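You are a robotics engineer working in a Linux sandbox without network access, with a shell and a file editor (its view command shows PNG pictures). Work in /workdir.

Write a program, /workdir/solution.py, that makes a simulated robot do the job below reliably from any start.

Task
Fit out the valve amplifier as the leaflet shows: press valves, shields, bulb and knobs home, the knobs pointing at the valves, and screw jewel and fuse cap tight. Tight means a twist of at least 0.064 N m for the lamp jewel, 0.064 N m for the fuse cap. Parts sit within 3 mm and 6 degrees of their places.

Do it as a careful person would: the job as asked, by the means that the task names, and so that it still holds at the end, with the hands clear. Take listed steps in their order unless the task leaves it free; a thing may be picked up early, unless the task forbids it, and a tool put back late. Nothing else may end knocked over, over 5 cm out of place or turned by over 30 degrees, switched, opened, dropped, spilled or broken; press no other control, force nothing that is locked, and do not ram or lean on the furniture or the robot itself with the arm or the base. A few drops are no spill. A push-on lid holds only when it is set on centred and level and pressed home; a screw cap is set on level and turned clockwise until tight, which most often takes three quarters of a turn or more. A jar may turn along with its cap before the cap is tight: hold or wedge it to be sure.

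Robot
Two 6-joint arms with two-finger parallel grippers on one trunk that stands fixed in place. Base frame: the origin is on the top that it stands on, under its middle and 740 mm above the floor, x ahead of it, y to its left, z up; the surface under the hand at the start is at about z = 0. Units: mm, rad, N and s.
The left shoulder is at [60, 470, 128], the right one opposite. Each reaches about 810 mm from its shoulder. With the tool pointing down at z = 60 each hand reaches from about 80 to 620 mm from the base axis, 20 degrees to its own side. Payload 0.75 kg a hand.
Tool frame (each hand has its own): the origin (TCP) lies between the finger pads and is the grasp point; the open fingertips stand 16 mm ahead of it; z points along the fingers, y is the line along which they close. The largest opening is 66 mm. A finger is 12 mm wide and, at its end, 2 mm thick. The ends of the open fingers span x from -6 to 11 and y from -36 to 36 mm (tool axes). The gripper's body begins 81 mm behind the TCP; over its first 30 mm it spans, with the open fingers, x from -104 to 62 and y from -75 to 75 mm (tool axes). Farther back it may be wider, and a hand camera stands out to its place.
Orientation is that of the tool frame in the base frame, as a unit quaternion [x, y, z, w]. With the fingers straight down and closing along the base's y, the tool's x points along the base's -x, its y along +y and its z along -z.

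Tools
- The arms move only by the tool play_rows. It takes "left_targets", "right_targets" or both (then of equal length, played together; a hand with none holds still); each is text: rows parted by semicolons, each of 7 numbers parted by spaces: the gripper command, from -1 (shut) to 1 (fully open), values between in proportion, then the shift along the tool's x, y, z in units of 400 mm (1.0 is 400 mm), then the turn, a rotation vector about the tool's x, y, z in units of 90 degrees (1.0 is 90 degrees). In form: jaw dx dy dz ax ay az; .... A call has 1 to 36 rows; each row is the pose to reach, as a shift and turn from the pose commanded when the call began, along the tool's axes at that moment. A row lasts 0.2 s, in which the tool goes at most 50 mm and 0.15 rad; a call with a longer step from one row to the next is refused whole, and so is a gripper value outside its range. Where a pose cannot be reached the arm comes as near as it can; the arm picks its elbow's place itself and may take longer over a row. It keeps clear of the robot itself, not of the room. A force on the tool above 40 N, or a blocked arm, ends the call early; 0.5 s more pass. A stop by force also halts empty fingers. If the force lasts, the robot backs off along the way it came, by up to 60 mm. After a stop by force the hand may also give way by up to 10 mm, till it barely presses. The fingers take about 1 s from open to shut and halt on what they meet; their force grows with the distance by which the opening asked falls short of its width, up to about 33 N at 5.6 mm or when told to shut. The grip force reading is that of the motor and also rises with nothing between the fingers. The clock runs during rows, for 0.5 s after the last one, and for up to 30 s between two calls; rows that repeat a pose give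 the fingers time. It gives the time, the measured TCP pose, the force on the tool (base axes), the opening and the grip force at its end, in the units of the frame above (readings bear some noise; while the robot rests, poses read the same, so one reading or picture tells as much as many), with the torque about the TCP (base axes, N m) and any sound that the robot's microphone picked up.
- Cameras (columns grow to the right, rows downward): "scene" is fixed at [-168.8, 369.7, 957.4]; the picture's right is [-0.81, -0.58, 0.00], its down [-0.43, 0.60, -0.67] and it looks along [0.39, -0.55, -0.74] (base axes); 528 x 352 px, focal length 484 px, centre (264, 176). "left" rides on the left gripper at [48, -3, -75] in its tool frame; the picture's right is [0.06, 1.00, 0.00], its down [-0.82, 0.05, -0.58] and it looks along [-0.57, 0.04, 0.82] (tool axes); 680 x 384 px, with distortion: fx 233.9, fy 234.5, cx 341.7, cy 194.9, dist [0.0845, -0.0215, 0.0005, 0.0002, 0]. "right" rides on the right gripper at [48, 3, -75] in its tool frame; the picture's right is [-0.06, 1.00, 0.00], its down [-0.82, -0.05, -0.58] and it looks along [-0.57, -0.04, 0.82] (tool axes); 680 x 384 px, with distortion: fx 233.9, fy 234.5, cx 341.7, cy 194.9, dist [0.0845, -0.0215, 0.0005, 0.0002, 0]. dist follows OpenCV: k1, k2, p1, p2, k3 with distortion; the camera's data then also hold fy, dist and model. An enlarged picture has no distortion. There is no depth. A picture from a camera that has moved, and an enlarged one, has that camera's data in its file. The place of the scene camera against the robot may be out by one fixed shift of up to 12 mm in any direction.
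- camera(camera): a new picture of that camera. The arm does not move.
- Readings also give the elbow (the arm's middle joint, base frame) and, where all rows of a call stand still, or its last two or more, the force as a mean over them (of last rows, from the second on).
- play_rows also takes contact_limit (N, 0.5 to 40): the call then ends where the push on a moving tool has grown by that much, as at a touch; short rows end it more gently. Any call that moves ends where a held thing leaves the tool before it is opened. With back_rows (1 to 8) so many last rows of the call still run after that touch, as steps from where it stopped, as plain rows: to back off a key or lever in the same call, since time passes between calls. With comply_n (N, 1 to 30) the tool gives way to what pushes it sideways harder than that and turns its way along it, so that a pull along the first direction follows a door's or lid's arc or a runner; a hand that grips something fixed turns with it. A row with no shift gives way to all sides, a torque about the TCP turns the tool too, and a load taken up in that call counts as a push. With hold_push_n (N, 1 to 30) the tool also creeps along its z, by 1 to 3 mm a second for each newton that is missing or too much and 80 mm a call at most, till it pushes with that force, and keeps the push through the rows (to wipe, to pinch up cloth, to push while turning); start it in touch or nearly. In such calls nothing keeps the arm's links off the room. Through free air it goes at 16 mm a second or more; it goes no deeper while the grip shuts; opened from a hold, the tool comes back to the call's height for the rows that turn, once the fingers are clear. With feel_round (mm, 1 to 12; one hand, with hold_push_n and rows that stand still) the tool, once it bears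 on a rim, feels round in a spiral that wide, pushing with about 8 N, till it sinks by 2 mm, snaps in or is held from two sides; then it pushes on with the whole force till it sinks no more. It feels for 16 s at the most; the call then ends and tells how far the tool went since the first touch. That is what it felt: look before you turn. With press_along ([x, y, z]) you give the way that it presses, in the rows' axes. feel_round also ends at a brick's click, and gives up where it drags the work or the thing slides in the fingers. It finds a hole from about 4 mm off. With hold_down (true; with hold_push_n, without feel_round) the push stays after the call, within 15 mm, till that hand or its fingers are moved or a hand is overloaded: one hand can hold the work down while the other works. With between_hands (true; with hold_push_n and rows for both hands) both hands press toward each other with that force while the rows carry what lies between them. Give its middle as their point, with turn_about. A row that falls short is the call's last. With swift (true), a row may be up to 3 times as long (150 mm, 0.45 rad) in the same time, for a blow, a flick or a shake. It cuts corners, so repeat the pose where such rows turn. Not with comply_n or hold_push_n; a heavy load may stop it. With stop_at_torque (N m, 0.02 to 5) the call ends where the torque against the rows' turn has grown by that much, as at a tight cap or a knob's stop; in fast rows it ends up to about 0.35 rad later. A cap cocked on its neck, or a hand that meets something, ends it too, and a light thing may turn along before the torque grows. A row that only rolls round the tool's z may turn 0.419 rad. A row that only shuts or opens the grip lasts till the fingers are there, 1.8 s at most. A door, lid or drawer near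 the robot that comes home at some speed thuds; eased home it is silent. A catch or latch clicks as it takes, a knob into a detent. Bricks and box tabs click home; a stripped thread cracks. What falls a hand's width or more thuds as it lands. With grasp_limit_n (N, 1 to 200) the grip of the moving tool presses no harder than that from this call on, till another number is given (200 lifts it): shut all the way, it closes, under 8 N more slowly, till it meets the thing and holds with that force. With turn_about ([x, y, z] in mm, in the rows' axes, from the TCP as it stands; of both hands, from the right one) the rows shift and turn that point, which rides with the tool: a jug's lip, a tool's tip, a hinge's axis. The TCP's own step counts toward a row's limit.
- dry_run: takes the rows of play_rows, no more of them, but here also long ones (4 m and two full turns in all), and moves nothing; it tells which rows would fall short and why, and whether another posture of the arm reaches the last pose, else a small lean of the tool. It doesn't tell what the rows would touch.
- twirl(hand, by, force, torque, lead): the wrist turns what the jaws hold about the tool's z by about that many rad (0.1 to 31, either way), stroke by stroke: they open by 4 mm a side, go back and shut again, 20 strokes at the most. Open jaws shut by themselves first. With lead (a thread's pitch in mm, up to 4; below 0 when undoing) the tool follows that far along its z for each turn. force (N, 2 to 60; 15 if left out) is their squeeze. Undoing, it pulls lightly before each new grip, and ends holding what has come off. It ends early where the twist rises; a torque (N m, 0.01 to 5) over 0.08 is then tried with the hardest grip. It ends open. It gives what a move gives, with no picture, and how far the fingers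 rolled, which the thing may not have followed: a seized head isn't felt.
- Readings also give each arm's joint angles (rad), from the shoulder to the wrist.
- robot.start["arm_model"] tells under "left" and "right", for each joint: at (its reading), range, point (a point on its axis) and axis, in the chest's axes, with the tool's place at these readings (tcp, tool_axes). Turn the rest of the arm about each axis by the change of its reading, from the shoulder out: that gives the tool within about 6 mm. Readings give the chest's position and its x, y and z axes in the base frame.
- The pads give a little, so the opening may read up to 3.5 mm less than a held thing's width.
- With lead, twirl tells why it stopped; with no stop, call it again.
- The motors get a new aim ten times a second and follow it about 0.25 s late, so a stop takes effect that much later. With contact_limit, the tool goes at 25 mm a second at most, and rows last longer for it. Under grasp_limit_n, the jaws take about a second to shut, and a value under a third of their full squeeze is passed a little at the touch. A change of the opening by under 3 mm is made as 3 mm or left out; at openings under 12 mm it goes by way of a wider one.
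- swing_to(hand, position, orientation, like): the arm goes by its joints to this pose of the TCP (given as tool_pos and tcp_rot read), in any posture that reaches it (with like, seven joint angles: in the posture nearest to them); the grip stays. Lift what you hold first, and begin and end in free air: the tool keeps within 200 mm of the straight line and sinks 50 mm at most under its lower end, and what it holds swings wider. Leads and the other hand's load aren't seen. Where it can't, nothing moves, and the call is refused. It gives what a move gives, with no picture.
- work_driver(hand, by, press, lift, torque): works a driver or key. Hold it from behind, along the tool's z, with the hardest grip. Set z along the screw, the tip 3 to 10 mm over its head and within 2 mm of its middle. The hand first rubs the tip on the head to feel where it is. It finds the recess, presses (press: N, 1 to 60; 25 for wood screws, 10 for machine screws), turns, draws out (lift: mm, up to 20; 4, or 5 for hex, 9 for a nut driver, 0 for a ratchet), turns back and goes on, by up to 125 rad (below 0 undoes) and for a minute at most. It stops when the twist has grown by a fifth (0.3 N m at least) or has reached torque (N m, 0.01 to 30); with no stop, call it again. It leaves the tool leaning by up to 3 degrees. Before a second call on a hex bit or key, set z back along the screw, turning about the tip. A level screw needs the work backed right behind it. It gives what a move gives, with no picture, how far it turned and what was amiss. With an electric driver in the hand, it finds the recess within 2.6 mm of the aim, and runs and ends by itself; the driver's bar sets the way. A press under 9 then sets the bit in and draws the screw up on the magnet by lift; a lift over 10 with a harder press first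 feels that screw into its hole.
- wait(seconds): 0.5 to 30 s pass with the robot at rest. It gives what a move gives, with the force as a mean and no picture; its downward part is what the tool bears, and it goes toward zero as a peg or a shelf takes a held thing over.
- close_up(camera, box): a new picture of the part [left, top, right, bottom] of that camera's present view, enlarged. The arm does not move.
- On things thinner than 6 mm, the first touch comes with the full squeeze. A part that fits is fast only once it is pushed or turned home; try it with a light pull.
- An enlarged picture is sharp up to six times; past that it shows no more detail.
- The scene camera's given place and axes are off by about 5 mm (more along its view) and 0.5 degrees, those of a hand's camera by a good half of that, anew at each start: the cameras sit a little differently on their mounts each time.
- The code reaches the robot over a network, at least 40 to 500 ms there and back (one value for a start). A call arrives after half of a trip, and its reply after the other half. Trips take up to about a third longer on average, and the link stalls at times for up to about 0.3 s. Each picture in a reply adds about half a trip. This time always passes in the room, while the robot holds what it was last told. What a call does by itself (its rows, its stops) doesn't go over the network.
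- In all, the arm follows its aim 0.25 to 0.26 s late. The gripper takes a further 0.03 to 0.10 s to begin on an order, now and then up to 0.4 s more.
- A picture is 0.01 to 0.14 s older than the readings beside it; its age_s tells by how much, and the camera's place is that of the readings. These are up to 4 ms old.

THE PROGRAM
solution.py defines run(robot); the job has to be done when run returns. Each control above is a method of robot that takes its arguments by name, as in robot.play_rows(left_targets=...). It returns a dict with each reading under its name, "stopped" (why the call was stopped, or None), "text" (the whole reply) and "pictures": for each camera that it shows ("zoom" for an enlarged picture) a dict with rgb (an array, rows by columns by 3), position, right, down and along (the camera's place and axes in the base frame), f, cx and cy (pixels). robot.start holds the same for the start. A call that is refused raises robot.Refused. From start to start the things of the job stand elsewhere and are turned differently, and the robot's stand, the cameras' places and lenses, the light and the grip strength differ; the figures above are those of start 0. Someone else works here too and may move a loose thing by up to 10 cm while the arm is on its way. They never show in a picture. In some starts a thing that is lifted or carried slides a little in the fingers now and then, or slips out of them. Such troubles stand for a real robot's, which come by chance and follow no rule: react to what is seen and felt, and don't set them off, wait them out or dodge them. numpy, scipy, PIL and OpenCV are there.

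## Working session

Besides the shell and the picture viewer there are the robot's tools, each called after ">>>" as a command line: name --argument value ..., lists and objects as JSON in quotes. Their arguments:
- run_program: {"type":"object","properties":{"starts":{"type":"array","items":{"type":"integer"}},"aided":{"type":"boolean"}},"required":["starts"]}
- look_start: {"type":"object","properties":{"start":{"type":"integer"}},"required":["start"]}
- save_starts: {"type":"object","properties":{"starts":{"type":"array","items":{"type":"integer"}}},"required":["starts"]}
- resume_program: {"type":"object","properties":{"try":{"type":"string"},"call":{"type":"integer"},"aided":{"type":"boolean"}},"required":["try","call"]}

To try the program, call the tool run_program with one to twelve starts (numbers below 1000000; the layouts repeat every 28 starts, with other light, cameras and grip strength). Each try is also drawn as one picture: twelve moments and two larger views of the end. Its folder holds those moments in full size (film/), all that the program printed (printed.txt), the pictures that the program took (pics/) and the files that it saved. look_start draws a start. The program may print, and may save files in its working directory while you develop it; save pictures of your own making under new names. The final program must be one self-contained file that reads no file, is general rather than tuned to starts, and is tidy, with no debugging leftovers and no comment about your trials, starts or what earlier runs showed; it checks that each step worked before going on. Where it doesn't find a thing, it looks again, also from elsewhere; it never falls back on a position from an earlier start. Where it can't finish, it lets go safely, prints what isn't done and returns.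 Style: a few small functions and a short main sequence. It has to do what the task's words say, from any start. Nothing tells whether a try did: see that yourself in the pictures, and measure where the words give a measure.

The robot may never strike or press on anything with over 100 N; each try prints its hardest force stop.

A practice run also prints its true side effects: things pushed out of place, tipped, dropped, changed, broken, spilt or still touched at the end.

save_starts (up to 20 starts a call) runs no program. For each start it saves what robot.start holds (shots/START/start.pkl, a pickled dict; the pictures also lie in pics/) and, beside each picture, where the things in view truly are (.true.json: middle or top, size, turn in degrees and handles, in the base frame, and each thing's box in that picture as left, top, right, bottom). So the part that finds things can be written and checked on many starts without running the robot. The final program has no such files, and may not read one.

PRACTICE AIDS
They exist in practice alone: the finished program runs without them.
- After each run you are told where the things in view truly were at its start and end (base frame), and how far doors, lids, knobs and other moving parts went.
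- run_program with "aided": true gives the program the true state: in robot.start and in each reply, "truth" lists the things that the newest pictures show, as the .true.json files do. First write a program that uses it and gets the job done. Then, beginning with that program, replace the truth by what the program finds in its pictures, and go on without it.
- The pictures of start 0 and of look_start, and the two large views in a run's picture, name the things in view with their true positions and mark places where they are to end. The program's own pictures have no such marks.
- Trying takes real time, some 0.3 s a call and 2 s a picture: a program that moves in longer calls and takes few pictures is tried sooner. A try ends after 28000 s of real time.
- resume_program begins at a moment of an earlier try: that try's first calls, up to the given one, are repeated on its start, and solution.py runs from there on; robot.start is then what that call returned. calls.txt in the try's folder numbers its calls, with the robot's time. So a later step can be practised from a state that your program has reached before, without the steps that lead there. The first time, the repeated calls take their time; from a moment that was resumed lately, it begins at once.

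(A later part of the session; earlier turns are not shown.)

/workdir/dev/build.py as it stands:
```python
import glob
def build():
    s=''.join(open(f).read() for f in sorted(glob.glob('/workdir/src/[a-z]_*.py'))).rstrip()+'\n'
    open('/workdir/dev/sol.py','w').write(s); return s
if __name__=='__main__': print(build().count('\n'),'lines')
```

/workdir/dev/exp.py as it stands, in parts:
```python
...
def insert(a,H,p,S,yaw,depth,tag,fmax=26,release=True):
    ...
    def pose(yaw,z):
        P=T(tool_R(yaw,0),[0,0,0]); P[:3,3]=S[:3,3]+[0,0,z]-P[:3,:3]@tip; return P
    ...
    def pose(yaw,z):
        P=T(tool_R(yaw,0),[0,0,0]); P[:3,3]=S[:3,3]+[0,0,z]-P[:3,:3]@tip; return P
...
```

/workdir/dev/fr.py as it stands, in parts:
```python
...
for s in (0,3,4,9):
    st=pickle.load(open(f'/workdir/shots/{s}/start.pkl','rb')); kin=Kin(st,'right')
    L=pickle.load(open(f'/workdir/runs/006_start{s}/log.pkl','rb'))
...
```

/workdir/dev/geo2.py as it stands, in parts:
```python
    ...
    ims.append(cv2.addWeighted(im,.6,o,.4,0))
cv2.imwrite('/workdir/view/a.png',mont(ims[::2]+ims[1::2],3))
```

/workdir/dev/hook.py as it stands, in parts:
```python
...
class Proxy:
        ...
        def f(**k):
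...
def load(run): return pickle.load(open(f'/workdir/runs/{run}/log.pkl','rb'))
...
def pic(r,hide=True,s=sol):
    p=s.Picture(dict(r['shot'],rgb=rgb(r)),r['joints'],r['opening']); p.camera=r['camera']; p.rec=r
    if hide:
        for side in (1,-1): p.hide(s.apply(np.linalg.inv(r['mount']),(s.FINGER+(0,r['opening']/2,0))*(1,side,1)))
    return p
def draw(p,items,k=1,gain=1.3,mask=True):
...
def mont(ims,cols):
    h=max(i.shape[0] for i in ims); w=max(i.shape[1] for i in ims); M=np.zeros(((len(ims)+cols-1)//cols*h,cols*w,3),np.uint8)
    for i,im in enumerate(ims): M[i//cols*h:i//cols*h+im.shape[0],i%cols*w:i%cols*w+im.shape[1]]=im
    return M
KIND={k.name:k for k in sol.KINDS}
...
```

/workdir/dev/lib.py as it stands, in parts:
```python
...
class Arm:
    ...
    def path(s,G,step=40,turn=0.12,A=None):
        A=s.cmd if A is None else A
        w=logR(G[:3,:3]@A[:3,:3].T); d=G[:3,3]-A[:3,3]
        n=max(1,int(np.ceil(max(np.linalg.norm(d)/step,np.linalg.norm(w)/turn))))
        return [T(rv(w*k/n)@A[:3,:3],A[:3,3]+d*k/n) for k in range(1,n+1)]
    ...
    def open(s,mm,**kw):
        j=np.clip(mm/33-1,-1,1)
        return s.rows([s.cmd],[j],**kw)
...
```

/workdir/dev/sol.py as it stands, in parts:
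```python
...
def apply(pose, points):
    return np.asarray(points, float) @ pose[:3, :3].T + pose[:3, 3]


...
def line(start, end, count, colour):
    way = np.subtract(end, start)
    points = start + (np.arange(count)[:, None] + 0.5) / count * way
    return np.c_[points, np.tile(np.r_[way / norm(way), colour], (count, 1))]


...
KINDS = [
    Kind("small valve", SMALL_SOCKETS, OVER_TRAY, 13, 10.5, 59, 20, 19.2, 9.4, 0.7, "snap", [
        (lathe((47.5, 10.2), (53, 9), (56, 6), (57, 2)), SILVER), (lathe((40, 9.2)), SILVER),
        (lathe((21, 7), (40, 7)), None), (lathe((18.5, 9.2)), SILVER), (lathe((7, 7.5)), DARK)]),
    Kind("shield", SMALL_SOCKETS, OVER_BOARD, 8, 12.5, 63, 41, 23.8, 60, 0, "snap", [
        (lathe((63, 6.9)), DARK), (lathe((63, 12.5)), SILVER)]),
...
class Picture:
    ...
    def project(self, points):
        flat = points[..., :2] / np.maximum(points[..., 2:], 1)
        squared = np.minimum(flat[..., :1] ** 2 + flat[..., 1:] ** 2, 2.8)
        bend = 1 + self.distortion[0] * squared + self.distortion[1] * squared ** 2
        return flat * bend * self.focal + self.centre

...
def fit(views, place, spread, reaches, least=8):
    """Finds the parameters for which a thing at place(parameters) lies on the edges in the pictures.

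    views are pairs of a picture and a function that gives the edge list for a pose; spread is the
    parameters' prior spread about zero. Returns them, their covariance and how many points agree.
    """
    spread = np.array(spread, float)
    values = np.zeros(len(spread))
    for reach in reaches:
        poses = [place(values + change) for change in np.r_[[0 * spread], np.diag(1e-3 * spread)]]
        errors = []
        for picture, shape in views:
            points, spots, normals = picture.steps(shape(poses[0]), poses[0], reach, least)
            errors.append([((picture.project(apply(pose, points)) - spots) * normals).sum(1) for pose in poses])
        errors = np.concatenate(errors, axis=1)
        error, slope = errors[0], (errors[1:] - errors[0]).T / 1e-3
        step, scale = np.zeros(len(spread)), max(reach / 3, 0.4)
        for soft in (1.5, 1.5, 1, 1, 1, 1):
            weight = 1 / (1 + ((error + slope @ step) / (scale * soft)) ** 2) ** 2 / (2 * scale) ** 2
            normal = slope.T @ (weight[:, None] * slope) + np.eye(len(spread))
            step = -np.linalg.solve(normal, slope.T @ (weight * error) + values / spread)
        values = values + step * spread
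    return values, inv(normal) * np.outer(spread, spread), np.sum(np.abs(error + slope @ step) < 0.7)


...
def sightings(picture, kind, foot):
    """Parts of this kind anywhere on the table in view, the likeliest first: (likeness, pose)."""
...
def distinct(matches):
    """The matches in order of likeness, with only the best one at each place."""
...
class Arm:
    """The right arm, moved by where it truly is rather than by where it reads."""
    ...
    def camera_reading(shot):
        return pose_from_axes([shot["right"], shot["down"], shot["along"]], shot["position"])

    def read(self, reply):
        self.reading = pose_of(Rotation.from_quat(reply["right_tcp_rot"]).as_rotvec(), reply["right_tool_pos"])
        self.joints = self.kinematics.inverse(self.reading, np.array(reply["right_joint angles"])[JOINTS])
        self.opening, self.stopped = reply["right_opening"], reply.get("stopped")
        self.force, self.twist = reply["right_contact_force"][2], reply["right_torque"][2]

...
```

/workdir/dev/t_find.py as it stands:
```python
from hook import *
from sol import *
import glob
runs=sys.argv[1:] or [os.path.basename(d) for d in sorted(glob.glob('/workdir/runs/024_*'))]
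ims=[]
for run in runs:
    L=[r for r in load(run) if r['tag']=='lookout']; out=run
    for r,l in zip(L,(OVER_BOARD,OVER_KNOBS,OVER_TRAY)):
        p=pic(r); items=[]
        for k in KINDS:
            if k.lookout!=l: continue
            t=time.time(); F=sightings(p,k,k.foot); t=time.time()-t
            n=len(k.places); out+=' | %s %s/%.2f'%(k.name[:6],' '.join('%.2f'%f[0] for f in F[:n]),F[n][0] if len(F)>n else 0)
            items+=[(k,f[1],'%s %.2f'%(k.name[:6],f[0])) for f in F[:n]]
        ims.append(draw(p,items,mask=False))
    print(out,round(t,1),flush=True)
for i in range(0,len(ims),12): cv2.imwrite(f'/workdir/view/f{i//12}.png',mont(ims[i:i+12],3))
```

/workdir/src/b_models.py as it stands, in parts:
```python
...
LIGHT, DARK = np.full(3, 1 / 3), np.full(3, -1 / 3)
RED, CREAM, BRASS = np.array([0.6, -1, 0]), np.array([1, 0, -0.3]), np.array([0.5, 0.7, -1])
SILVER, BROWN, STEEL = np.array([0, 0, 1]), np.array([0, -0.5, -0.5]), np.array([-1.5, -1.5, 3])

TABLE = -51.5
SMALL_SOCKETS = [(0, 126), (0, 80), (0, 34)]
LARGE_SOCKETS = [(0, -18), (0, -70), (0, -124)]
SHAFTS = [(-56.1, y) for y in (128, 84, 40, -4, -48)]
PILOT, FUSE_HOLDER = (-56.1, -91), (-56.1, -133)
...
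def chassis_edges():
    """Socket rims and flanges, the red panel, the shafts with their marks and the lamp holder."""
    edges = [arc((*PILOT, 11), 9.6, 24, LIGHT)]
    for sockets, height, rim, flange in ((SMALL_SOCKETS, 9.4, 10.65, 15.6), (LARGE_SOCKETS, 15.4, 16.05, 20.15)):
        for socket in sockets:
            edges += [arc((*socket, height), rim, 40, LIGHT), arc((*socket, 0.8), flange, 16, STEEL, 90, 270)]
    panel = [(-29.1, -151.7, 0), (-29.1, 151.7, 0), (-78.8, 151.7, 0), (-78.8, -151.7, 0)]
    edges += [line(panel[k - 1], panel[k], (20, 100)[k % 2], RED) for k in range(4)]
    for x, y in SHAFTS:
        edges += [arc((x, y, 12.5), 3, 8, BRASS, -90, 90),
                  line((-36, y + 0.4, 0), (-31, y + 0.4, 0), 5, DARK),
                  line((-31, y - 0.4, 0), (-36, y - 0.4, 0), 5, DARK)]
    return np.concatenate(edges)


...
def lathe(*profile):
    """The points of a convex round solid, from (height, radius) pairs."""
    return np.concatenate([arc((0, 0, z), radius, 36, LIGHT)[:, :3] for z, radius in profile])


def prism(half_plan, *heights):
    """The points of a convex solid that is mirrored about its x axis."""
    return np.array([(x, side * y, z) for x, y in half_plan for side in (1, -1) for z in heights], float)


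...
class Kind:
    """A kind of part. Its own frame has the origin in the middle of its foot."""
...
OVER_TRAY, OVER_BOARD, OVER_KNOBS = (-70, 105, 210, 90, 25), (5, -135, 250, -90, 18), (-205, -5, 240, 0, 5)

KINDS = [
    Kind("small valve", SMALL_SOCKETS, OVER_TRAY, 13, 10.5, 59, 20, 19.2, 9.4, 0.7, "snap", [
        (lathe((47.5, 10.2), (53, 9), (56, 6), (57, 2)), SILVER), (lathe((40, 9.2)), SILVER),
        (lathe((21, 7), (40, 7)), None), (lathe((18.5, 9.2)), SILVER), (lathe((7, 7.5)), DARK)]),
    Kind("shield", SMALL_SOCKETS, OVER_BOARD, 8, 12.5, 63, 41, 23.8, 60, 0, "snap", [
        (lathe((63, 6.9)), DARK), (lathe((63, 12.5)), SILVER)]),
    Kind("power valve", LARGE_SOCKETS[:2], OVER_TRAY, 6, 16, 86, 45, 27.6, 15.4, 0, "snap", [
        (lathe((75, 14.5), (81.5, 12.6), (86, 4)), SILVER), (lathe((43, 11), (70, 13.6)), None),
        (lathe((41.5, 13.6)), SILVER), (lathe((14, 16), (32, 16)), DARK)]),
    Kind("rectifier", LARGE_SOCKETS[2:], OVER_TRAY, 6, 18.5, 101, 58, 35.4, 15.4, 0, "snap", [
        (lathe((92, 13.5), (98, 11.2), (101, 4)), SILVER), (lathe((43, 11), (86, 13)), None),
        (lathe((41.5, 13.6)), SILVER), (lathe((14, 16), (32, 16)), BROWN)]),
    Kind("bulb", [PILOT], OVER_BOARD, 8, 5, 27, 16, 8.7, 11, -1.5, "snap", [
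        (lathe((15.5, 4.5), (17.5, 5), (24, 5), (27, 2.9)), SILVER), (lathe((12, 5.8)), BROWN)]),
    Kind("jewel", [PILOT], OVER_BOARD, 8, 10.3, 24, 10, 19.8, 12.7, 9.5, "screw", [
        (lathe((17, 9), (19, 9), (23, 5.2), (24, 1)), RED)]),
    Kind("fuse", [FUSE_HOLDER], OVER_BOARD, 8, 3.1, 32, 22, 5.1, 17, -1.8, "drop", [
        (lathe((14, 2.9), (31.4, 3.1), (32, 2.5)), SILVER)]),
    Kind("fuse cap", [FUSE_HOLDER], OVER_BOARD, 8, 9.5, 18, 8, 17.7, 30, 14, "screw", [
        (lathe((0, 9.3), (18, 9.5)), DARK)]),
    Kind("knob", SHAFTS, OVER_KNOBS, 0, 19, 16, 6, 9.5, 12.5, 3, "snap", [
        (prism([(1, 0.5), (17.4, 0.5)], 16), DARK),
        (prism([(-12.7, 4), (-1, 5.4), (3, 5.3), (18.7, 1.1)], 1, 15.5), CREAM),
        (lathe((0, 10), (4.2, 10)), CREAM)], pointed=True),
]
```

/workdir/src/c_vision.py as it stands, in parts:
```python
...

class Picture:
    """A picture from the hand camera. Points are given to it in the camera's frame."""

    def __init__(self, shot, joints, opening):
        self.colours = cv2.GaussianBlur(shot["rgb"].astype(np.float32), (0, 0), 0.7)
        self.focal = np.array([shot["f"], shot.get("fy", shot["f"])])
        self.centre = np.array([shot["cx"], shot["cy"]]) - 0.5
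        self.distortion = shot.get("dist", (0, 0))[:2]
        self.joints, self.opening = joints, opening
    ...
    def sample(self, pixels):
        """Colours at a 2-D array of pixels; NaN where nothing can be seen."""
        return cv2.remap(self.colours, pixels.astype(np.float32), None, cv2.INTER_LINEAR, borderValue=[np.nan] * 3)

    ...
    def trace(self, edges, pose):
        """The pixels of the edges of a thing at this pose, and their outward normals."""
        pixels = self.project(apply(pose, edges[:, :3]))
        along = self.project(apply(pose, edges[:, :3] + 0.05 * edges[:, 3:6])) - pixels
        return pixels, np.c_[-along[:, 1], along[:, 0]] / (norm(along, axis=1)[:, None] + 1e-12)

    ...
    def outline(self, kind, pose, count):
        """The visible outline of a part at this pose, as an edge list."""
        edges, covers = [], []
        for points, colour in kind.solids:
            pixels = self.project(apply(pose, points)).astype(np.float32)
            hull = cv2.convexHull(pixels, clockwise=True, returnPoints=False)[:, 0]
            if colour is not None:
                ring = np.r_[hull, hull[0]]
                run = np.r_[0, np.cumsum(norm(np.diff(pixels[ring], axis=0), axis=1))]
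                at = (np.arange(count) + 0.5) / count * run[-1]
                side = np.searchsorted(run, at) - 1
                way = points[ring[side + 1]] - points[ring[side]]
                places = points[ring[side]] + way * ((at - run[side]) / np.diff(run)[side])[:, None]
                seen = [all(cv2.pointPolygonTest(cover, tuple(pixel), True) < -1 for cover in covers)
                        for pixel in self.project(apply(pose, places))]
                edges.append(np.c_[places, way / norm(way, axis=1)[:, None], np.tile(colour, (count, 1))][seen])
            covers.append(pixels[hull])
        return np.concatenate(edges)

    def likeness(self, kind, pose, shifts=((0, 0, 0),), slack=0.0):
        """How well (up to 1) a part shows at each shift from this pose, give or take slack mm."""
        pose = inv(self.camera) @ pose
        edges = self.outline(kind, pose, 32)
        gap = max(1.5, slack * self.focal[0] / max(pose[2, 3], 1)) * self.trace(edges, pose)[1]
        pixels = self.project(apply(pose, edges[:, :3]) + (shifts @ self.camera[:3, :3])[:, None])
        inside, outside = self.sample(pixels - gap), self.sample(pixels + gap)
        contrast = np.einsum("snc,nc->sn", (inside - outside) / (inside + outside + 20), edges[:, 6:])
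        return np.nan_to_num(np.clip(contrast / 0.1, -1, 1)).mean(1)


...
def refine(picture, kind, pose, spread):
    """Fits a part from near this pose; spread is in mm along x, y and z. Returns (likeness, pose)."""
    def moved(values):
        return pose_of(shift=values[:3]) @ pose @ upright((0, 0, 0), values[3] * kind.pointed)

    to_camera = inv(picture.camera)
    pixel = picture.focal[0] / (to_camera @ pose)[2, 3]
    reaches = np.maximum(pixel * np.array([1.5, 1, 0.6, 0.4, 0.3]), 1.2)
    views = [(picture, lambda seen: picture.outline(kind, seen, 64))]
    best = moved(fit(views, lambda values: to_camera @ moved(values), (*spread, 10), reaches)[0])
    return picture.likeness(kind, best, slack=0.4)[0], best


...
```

```bash
cd /workdir; python - <<'E'
import re
s=open('src/b_models.py').read()
s=s.replace('''RED, CREAM, BRASS = np.array([0.6, -1, 0]), np.array([1, 0, -0.3]), np.array([0.5, 0.7, -1])
SILVER, BROWN, STEEL = np.array([0, 0, 1]), np.array([0, -0.5, -0.5]), np.array([-1.5, -1.5, 3])
''','''REDDER, YELLOWER, BLUER = (0.6, -1, 0), (0.5, 0.7, -1), (-1.5, -1.5, 3)
SILVER, MICA, GLASS, BLACK = (170, 165, 155), (115, 108, 97), (170, 158, 140), (42, 37, 32)
RUBY, BROWN, BRASS, CREAM = (173, 46, 44), (80, 47, 24), (140, 95, 25), (200, 188, 148)
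''')
s=s.replace("16, STEEL, 90","16, BLUER, 90").replace("[k % 2], RED)","[k % 2], REDDER)").replace("8, BRASS, -90","8, YELLOWER, -90")
a=s.index('KINDS = [')
s=s[:a]+'''KINDS = [
    Kind("small valve", SMALL_SOCKETS, OVER_TRAY, 13, 10.5, 59, 20, 19.2, 9.4, 0.7, "snap", [
        (lathe((47.5, 10.2), (53, 9), (56, 6), (57, 2)), SILVER), (lathe((40, 9.2)), MICA),
        (lathe((21, 7), (40, 7)), None), (lathe((18.5, 9.2)), MICA)]),
    Kind("shield", SMALL_SOCKETS, OVER_BOARD, 8, 12.5, 63, 41, 23.8, 60, 0, "snap", [
        (lathe((63, 6.9)), BLACK), (lathe((63, 12.5)), SILVER)]),
    Kind("power valve", LARGE_SOCKETS[:2], OVER_TRAY, 6, 16, 86, 45, 27.6, 15.4, 0, "snap", [
        (lathe((75, 14.5), (81.5, 12.6), (86, 4)), SILVER), (lathe((43, 11), (70, 13.6)), None),
        (lathe((41.5, 13.6)), MICA), (lathe((14, 16), (32, 16)), BLACK)]),
    Kind("rectifier", LARGE_SOCKETS[2:], OVER_TRAY, 6, 18.5, 101, 58, 35.4, 15.4, 0, "snap", [
        (lathe((92, 13.5), (98, 11.2), (101, 4)), SILVER), (lathe((43, 11), (86, 13)), None),
        (lathe((41.5, 13.6)), MICA), (lathe((14, 16), (32, 16)), BROWN)]),
    Kind("bulb", [PILOT], OVER_BOARD, 8, 5, 27, 16, 8.7, 11, -1.5, "snap", [
        (lathe((15.5, 4.5), (17.5, 5), (24, 5), (27, 2.9)), GLASS), (lathe((12, 5.8)), BROWN)]),
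    Kind("jewel", [PILOT], OVER_BOARD, 8, 10.3, 24, 10, 19.8, 12.7, 9.5, "screw", [
        (lathe((17, 9), (19, 9), (23, 5.2), (24, 1)), RUBY)]),
    Kind("fuse", [FUSE_HOLDER], OVER_BOARD, 8, 3.1, 32, 22, 5.1, 17, -1.8, "drop", [
        (lathe((14, 2.9), (31.4, 3.1), (32, 2.5)), GLASS), (lathe((12.5, 4.2)), BROWN)]),
    Kind("fuse cap", [FUSE_HOLDER], OVER_BOARD, 8, 9.5, 18, 8, 17.7, 30, 14, "screw", [
        (lathe((0, 9.3), (18, 9.5)), BLACK)]),
    Kind("knob", SHAFTS, OVER_KNOBS, 0, 19, 16, 6, 9.5, 12.5, 3, "snap", [
        (prism([(1, 0.5), (17.4, 0.5)], 16), BLACK),
        (prism([(-12.7, 4), (-1, 5.4), (3, 5.3), (18.7, 1.1)], 1, 15.5), CREAM),
        (lathe((0, 10), (4.2, 10)), CREAM)], pointed=True),
]


'''
open('src/b_models.py','w').write(s)
s=open('src/c_vision.py').read()
s=s.replace('''class Picture:''','''def tone(colours):
    """Colours in a space where brightness counts for less than hue."""
    logs = np.log(colours + 10)
    return logs - 0.8 * logs.mean(-1, keepdims=True)


class Picture:''')
s=s.replace('''        inside, outside = self.sample(pixels - gap), self.sample(pixels + gap)
        contrast = np.einsum("snc,nc->sn", (inside - outside) / (inside + outside + 20), edges[:, 6:])
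        return np.nan_to_num(np.clip(contrast / 0.1, -1, 1)).mean(1)
''','''        wanted = tone(edges[:, 6:]).astype(np.float32)
        inside, outside = (norm(tone(self.sample(pixels + side * gap)) - wanted, axis=2) for side in (-1, 1))
        return np.nan_to_num(np.clip((outside - inside) / (0.05 + inside / 2), -1, 1)).mean(1)

    def contrasts(self, kind, pose):
        """The outline of a part, weighted by how its colours differ from what lies around it."""
        edges = self.outline(kind, pose, 64)
        pixels, normals = self.trace(edges, pose)
        around = self.sample((pixels + 1.5 * self.focal[0] / pose[2, 3] * normals)[None])[0]
        edges[:, 6:] = (edges[:, 6:] - around) / (norm(edges[:, 6:] - around, axis=1)[:, None] + 1)
        return edges
''')
s=s.replace('"""The visible outline of a part at this pose, as an edge list."""','"""The visible outline of a part at this pose, as an edge list with colours for weights."""')
s=s.replace("picture.outline(kind, seen, 64))","picture.contrasts(kind, seen))")
open('src/c_vision.py','w').write(s)
s=open('dev/t_find.py').read()
s=s.replace("ims=[]","ims=[]; GT=pickle.load(open('gt.pkl','rb'))").replace("' '.join('%.2f'%f[0] for f in F[:n])","' '.join('%.2f'%f[0]+('' if min([norm(P[:2,3]-f[1][:2,3]) for nm,P in GT[run] if nm==k.name])<3 else '!') for f in F[:n])")
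open('dev/t_find.py','w').write(s)
E
cd dev; python build.py; (python t_find.py 024_start1 024_start12 024_start13 024_start14 024_start17 > /tmp/a.txt & python t_find.py 024_start2 024_start3 024_start5 024_start7 024_start9; wait; cat /tmp/a.txt)
```

```text
617 lines
024_start2 | shield 1.00 1.00 0.98/0.28 | bulb 0.86/0.46 | jewel 0.78/0.29 | fuse 0.61!/0.56 | fuse c 0.72/0.36 | knob 0.63 0.62 0.61 0.54 0.50/0.25 | small  0.59 0.58 0.44/0.33 | power  0.65 0.61/0.48 | rectif 0.84/0.38 1.0
024_start3 | shield 1.00 1.00 1.00/0.25 | bulb 0.75/0.44 | jewel 0.75/0.30 | fuse 0.55/0.47 | fuse c 0.56/0.48 | knob 0.84 0.81 0.70 0.69 0.61/0.30 | small  0.81! 0.71 0.48/0.42 | power  0.74 0.66/0.51 | rectif 0.81/0.43 1.0
024_start5 | shield 1.00 1.00 1.00/0.27 | bulb 0.90/0.50 | jewel 0.84/0.33 | fuse 0.53!/0.50 | fuse c 0.73/0.49 | knob 0.71 0.68 0.63 0.61 0.60/0.24 | small  0.78 0.61 0.48/0.34 | power  0.73 0.66/0.50 | rectif 0.83/0.42 1.0
024_start7 | shield 1.00 1.00 1.00/0.26 | bulb 0.87/0.42 | jewel 0.76/0.29 | fuse 0.61!/0.47 | fuse c 0.66/0.38 | knob 0.63 0.59 0.53 0.53 0.46/0.31 | small  0.74 0.63 0.55/0.34 | power  0.68 0.66/0.52 | rectif 0.85/0.42 1.0
024_start9 | shield 1.00 1.00 1.00/0.21 | bulb 0.86/0.56 | jewel 0.72/0.29 | fuse 0.54!/0.52 | fuse c 0.73/0.40 | knob 0.76 0.69 0.68 0.55 0.48/0.31 | small  0.63 0.56 0.50/0.39 | power  0.64 0.63/0.49 | rectif 0.73/0.40 1.0
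024_start1 | shield 1.00 1.00 1.00/0.21 | bulb 0.89/0.42 | jewel 0.75/0.28 | fuse 0.64!/0.49 | fuse c 0.57!/0.41 | knob 0.62 0.60 0.59 0.57 0.55/0.30 | small  0.77 0.70 0.60/0.31 | power  0.70 0.60/0.51 | rectif 0.88/0.39 0.9
024_start12 | shield 1.00 1.00 1.00/0.27 | bulb 0.85/0.43 | jewel 0.73/0.30 | fuse 0.61/0.57 | fuse c 0.71/0.40 | knob 0.62 0.60 0.59 0.55 0.52/0.29 | small  0.73 0.64 0.59/0.32 | power  0.56 0.55/0.44 | rectif 0.85/0.40 1.0
024_start13 | shield 1.00 1.00 1.00/0.26 | bulb 0.85/0.49 | jewel 0.93/0.32 | fuse 0.54!/0.51 | fuse c 0.70/0.37 | knob 0.81 0.78 0.70 0.58 0.53/0.23 | small  0.82 0.69 0.64/0.38 | power  0.70 0.62/0.50 | rectif 0.78/0.42 1.0
024_start14 | shield 1.00 1.00 1.00/0.31 | bulb 0.82/0.51 | jewel 0.77/0.32 | fuse 0.58!/0.58 | fuse c 0.69/0.44 | knob 0.59 0.58 0.58 0.54 0.49/0.26 | small  0.72 0.62 0.47/0.33 | power  0.65 0.58/0.55 | rectif 0.83/0.40 1.0
024_start17 | shield 0.98 0.96 0.94/0.29 | bulb 0.88/0.46 | jewel 0.94/0.38 | fuse 0.65/0.59 | fuse c 0.70/0.41 | knob 0.60 0.56 0.56 0.54 0.51/0.29 | small  0.79 0.70 0.59/0.36 | power  0.67 0.58/0.58 | rectif 0.86/0.40 1.0
```

View /workdir/view/f0.png

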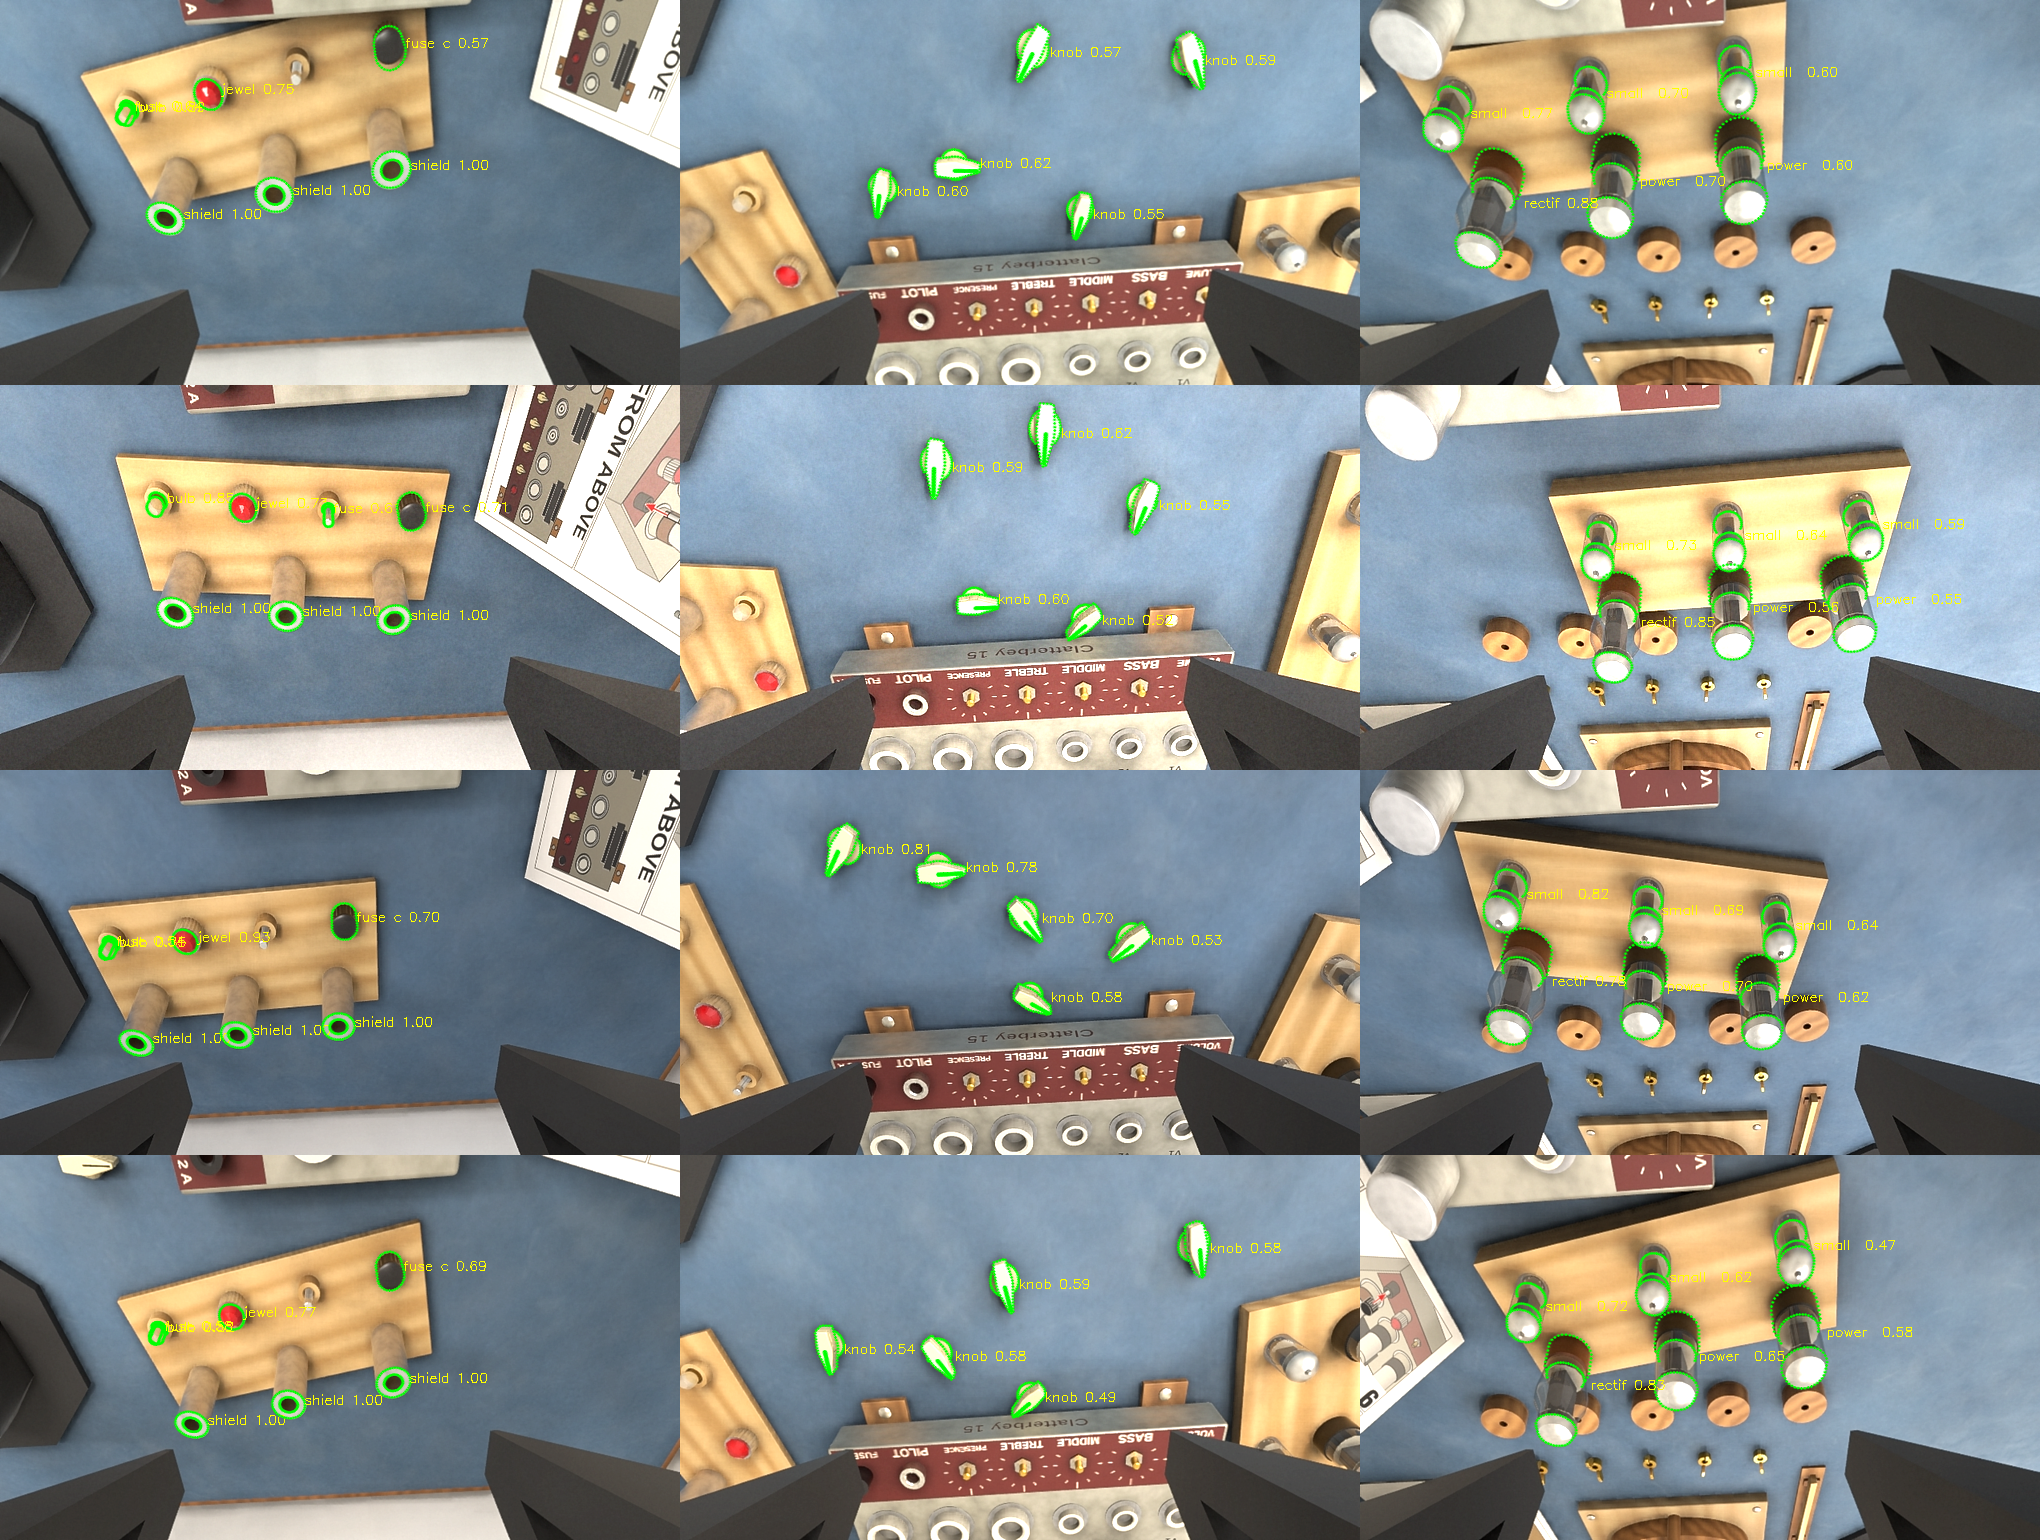

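```bash
cd /workdir; cat > dev/t_marg.py <<'E'
from hook import *
from sol import *
import glob,collections
GT=pickle.load(open('gt.pkl','rb'))
fac=float(sys.argv[1])
def tone(c):
    l=np.log(c+10); return l-fac*l.mean(-1,keepdims=True)
sol.tone=tone
TP=collections.defaultdict(list);FP=collections.defaultdict(list);ER=collections.defaultdict(list)
for run in GT:
    L=[r for r in load(run) if r['tag']=='lookout']
    for r,l in zip(L,(OVER_BOARD,OVER_KNOBS,OVER_TRAY)):
        if l==OVER_KNOBS and len(sys.argv)<3: continue
        p=pic(r); A=distinct([(*f,k) for k in KINDS if k.lookout==l for f in sightings(p,k,k.foot)])
        for nm,P in GT[run]:
            if KIND[nm].lookout!=l: continue
            m=[a for a in A if a[2].name==nm and norm(a[1][:2,3]-P[:2,3])<6]
            TP[nm].append(m[0][0] if m else 0); ER[nm].append(norm(m[0][1][:2,3]-P[:2,3]) if m else 9)
        for a in A:
            if min(norm(a[1][:2,3]-P[:2,3]) for nm,P in GT[run] if nm==a[2].name)>=6: FP[a[2].name].append(a[0])
for k in TP: print(fac,k,'true',np.sort(TP[k])[:3],'false',np.sort(FP[k])[::-1][:3],'err',np.max(ER[k]).round(1))
E
cd dev; (python t_marg.py 0.7 > /tmp/a.txt & python t_marg.py 0.6; wait; cat /tmp/a.txt)
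```

```text
0.6 shield true [0.82 0.89 0.96] false [0.31 0.31 0.3 ] err 1.5
0.6 jewel true [0.73 0.75 0.75] false [0.54 0.37 0.36] err 2.2
0.6 fuse true [0. 0. 0.] false [0.51 0.5  0.5 ] err 9.0
0.6 fuse cap true [0.66 0.73 0.93] false [0.52 0.51 0.51] err 1.7
0.6 bulb true [0.82 0.84 0.87] false [0.53 0.47 0.46] err 2.3
0.6 small valve true [0.39 0.4  0.41] false [0.41 0.38 0.37] err 3.8
0.6 power valve true [0.5  0.51 0.56] false [0.48 0.47 0.45] err 1.9
0.6 rectifier true [0.74 0.75 0.76] false [0.26 0.26 0.25] err 1.5
0.7 shield true [0.88 0.92 0.97] false [0.29 0.29 0.29] err 1.5
0.7 jewel true [0.72 0.74 0.75] false [0.46 0.36 0.34] err 2.2
0.7 fuse true [0.   0.   0.52] false [0.51 0.51 0.51] err 9.0
0.7 fuse cap true [0.61 0.64 0.77] false [0.54 0.5  0.47] err 1.7
0.7 bulb true [0.81 0.85 0.88] false [0.57 0.45 0.43] err 2.4
0.7 small valve true [0.42 0.44 0.45] false [0.42 0.38 0.35] err 3.8
0.7 power valve true [0.54 0.54 0.58] false [0.52 0.51 0.49] err 1.9
0.7 rectifier true [0.74 0.77 0.77] false [0.3  0.27 0.26] err 1.5
```

```bash
cd /workdir; cat > dev/t_fp.py <<'E'
from hook import *
from sol import *
import collections
GT=pickle.load(open('gt.pkl','rb'))
def crop(p,k,P,txt):
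    uv=p.project(apply(inv(p.camera)@P,[[0,0,k.height*.6]]))[0]; h=int(max(30,k.height*.7)); z=120/h
    im=draw(p,[(k,P,'')],k=z,mask=False); im=cv2.copyMakeBorder(im,400,400,400,400,0); u,v=(uv*z+400).astype(int)
    im=im[v-120:v+120,u-120:u+120].copy(); cv2.putText(im,txt,(3,15),0,.5,(0,255,255),1); return im
R=collections.defaultdict(list)
for run in GT:
    L=[r for r in load(run) if r['tag']=='lookout']
    for r,l in zip(L,(OVER_BOARD,OVER_KNOBS,OVER_TRAY)):
        if l==OVER_KNOBS: continue
        p=pic(r); A=distinct([(*f,k) for k in KINDS if k.lookout==l for f in sightings(p,k,k.foot)])
        for a in A:
            t=min(norm(a[1][:2,3]-P[:2,3]) for nm,P in GT[run] if nm==a[2].name)<6
            R[a[2].name,t].append((a[0],crop(p,a[2],a[1],'%s %s %.2f'%(run[9:],'T' if t else 'F',a[0]))))
ims=[]
for k in ('small valve','power valve','fuse','fuse cap','bulb'):
    ims+=[x[1] for x in sorted(R[k,True],key=lambda x:x[0])[:4]]+[x[1] for x in sorted(R[k,False],key=lambda x:-x[0])[:4]]
cv2.imwrite('/workdir/view/a.png',mont(ims,8))
E
cd dev; sed -i 's/logs - 0.8 \*/logs - 0.7 */' ../src/c_vision.py; python build.py; python t_fp.py
```

```text
617 lines
```

View /workdir/view/a.png

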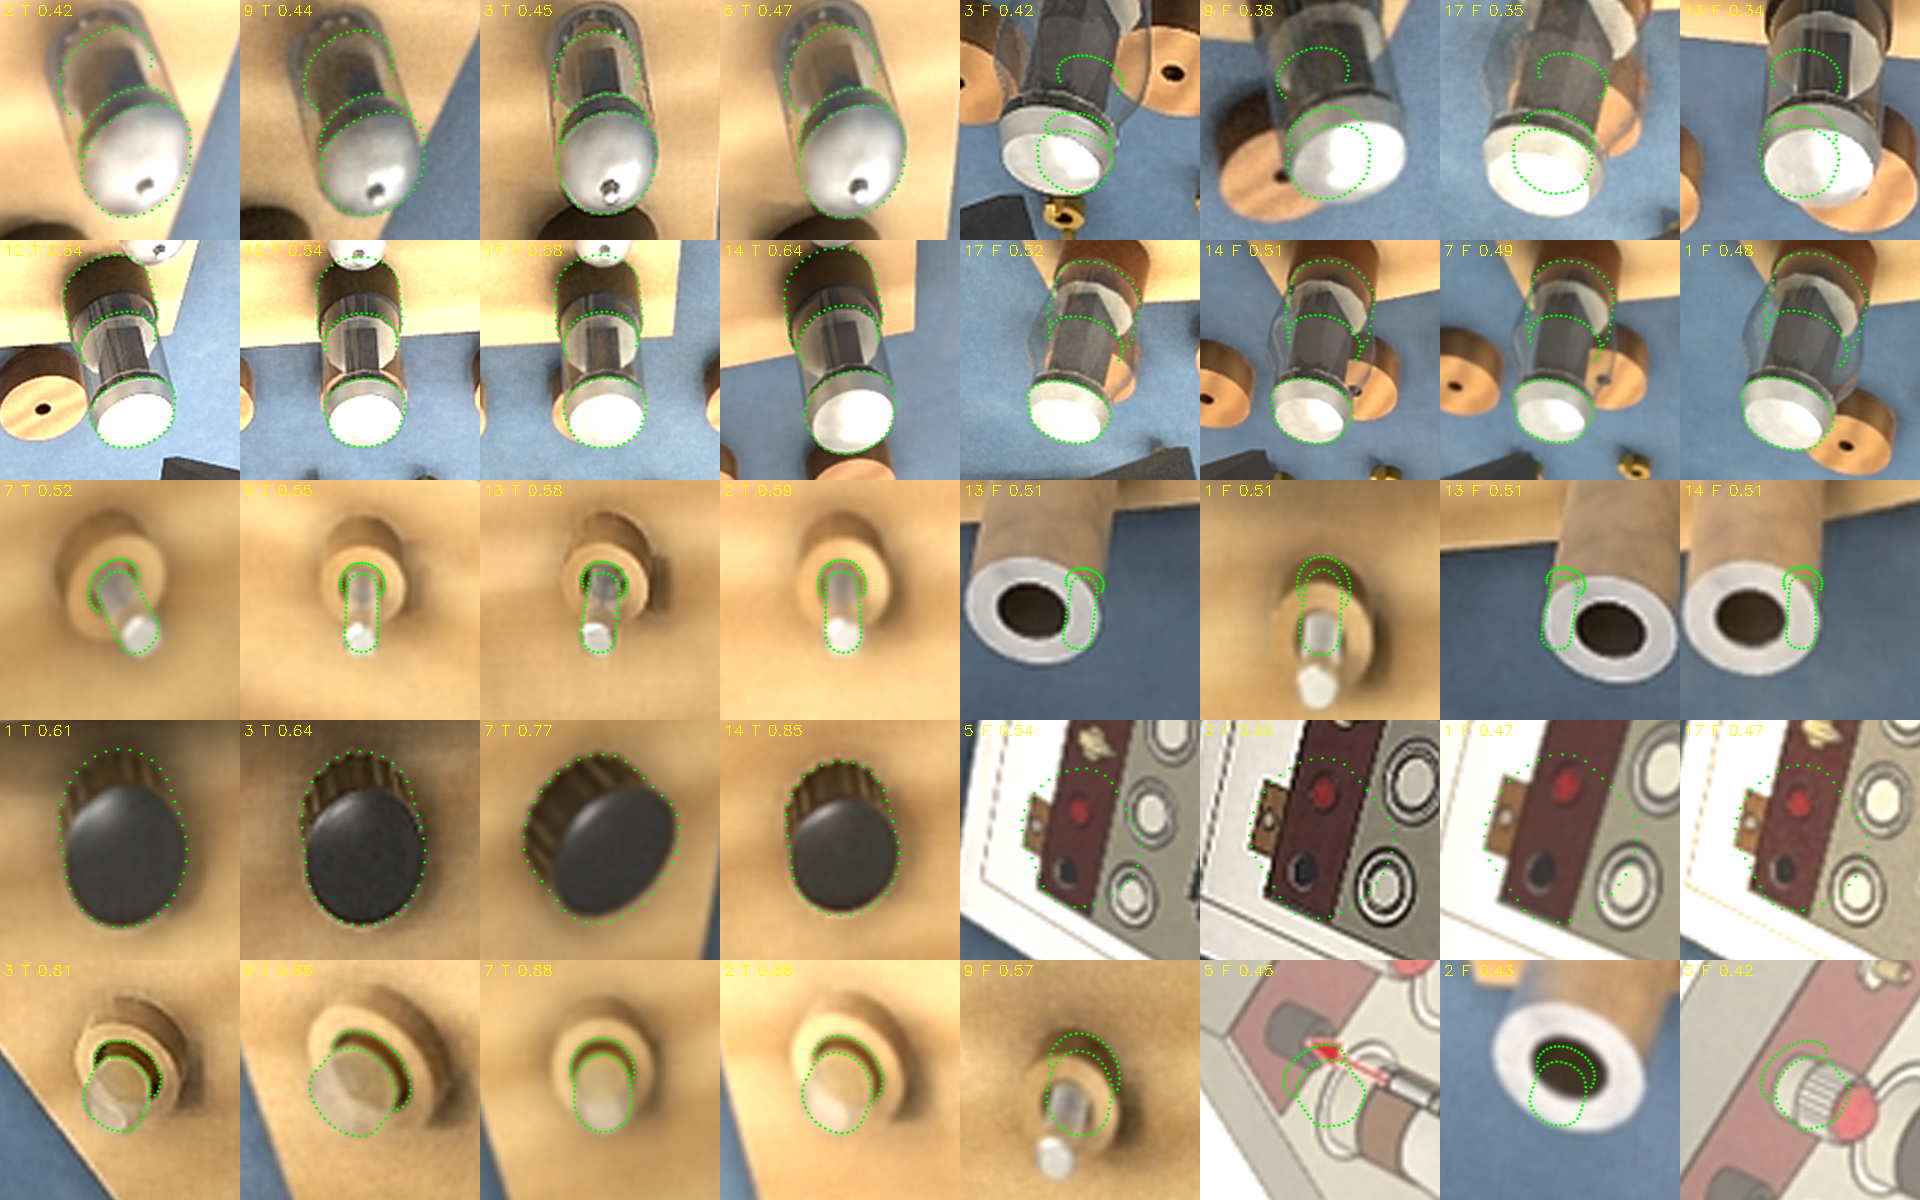

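```bash
cd /workdir; python - <<'E'
import sys; sys.path.insert(0,'dev')
from hook import *
from sol import *
ims=[]
for s in range(20):
    st=pickle.load(open(f'shots/{s}/start.pkl','rb')); sh=st['pictures']['scene']; p=Picture(sh,None,0); C=Arm.camera_reading(sh)
    Y,Z=np.meshgrid(np.arange(100,-560,-2.),np.arange(300,-40,-2.)); X=np.stack([496+Z/1.8,Y,Z],-1)
    im=np.nan_to_num(p.sample(p.project(apply(inv(C),X))))[...,::-1].astype(np.uint8).copy()
    for y in (0,-210,-420): cv2.line(im,((100-y)//2,0),((100-y)//2,200),(0,255,0),1)
    cv2.line(im,(0,150),(400,150),(0,255,0),1); cv2.putText(im,str(s),(3,15),0,.5,(0,255,255),1); ims.append(im)
cv2.imwrite('view/a.png',mont(ims,5))
E
```

```text
(no output)
```

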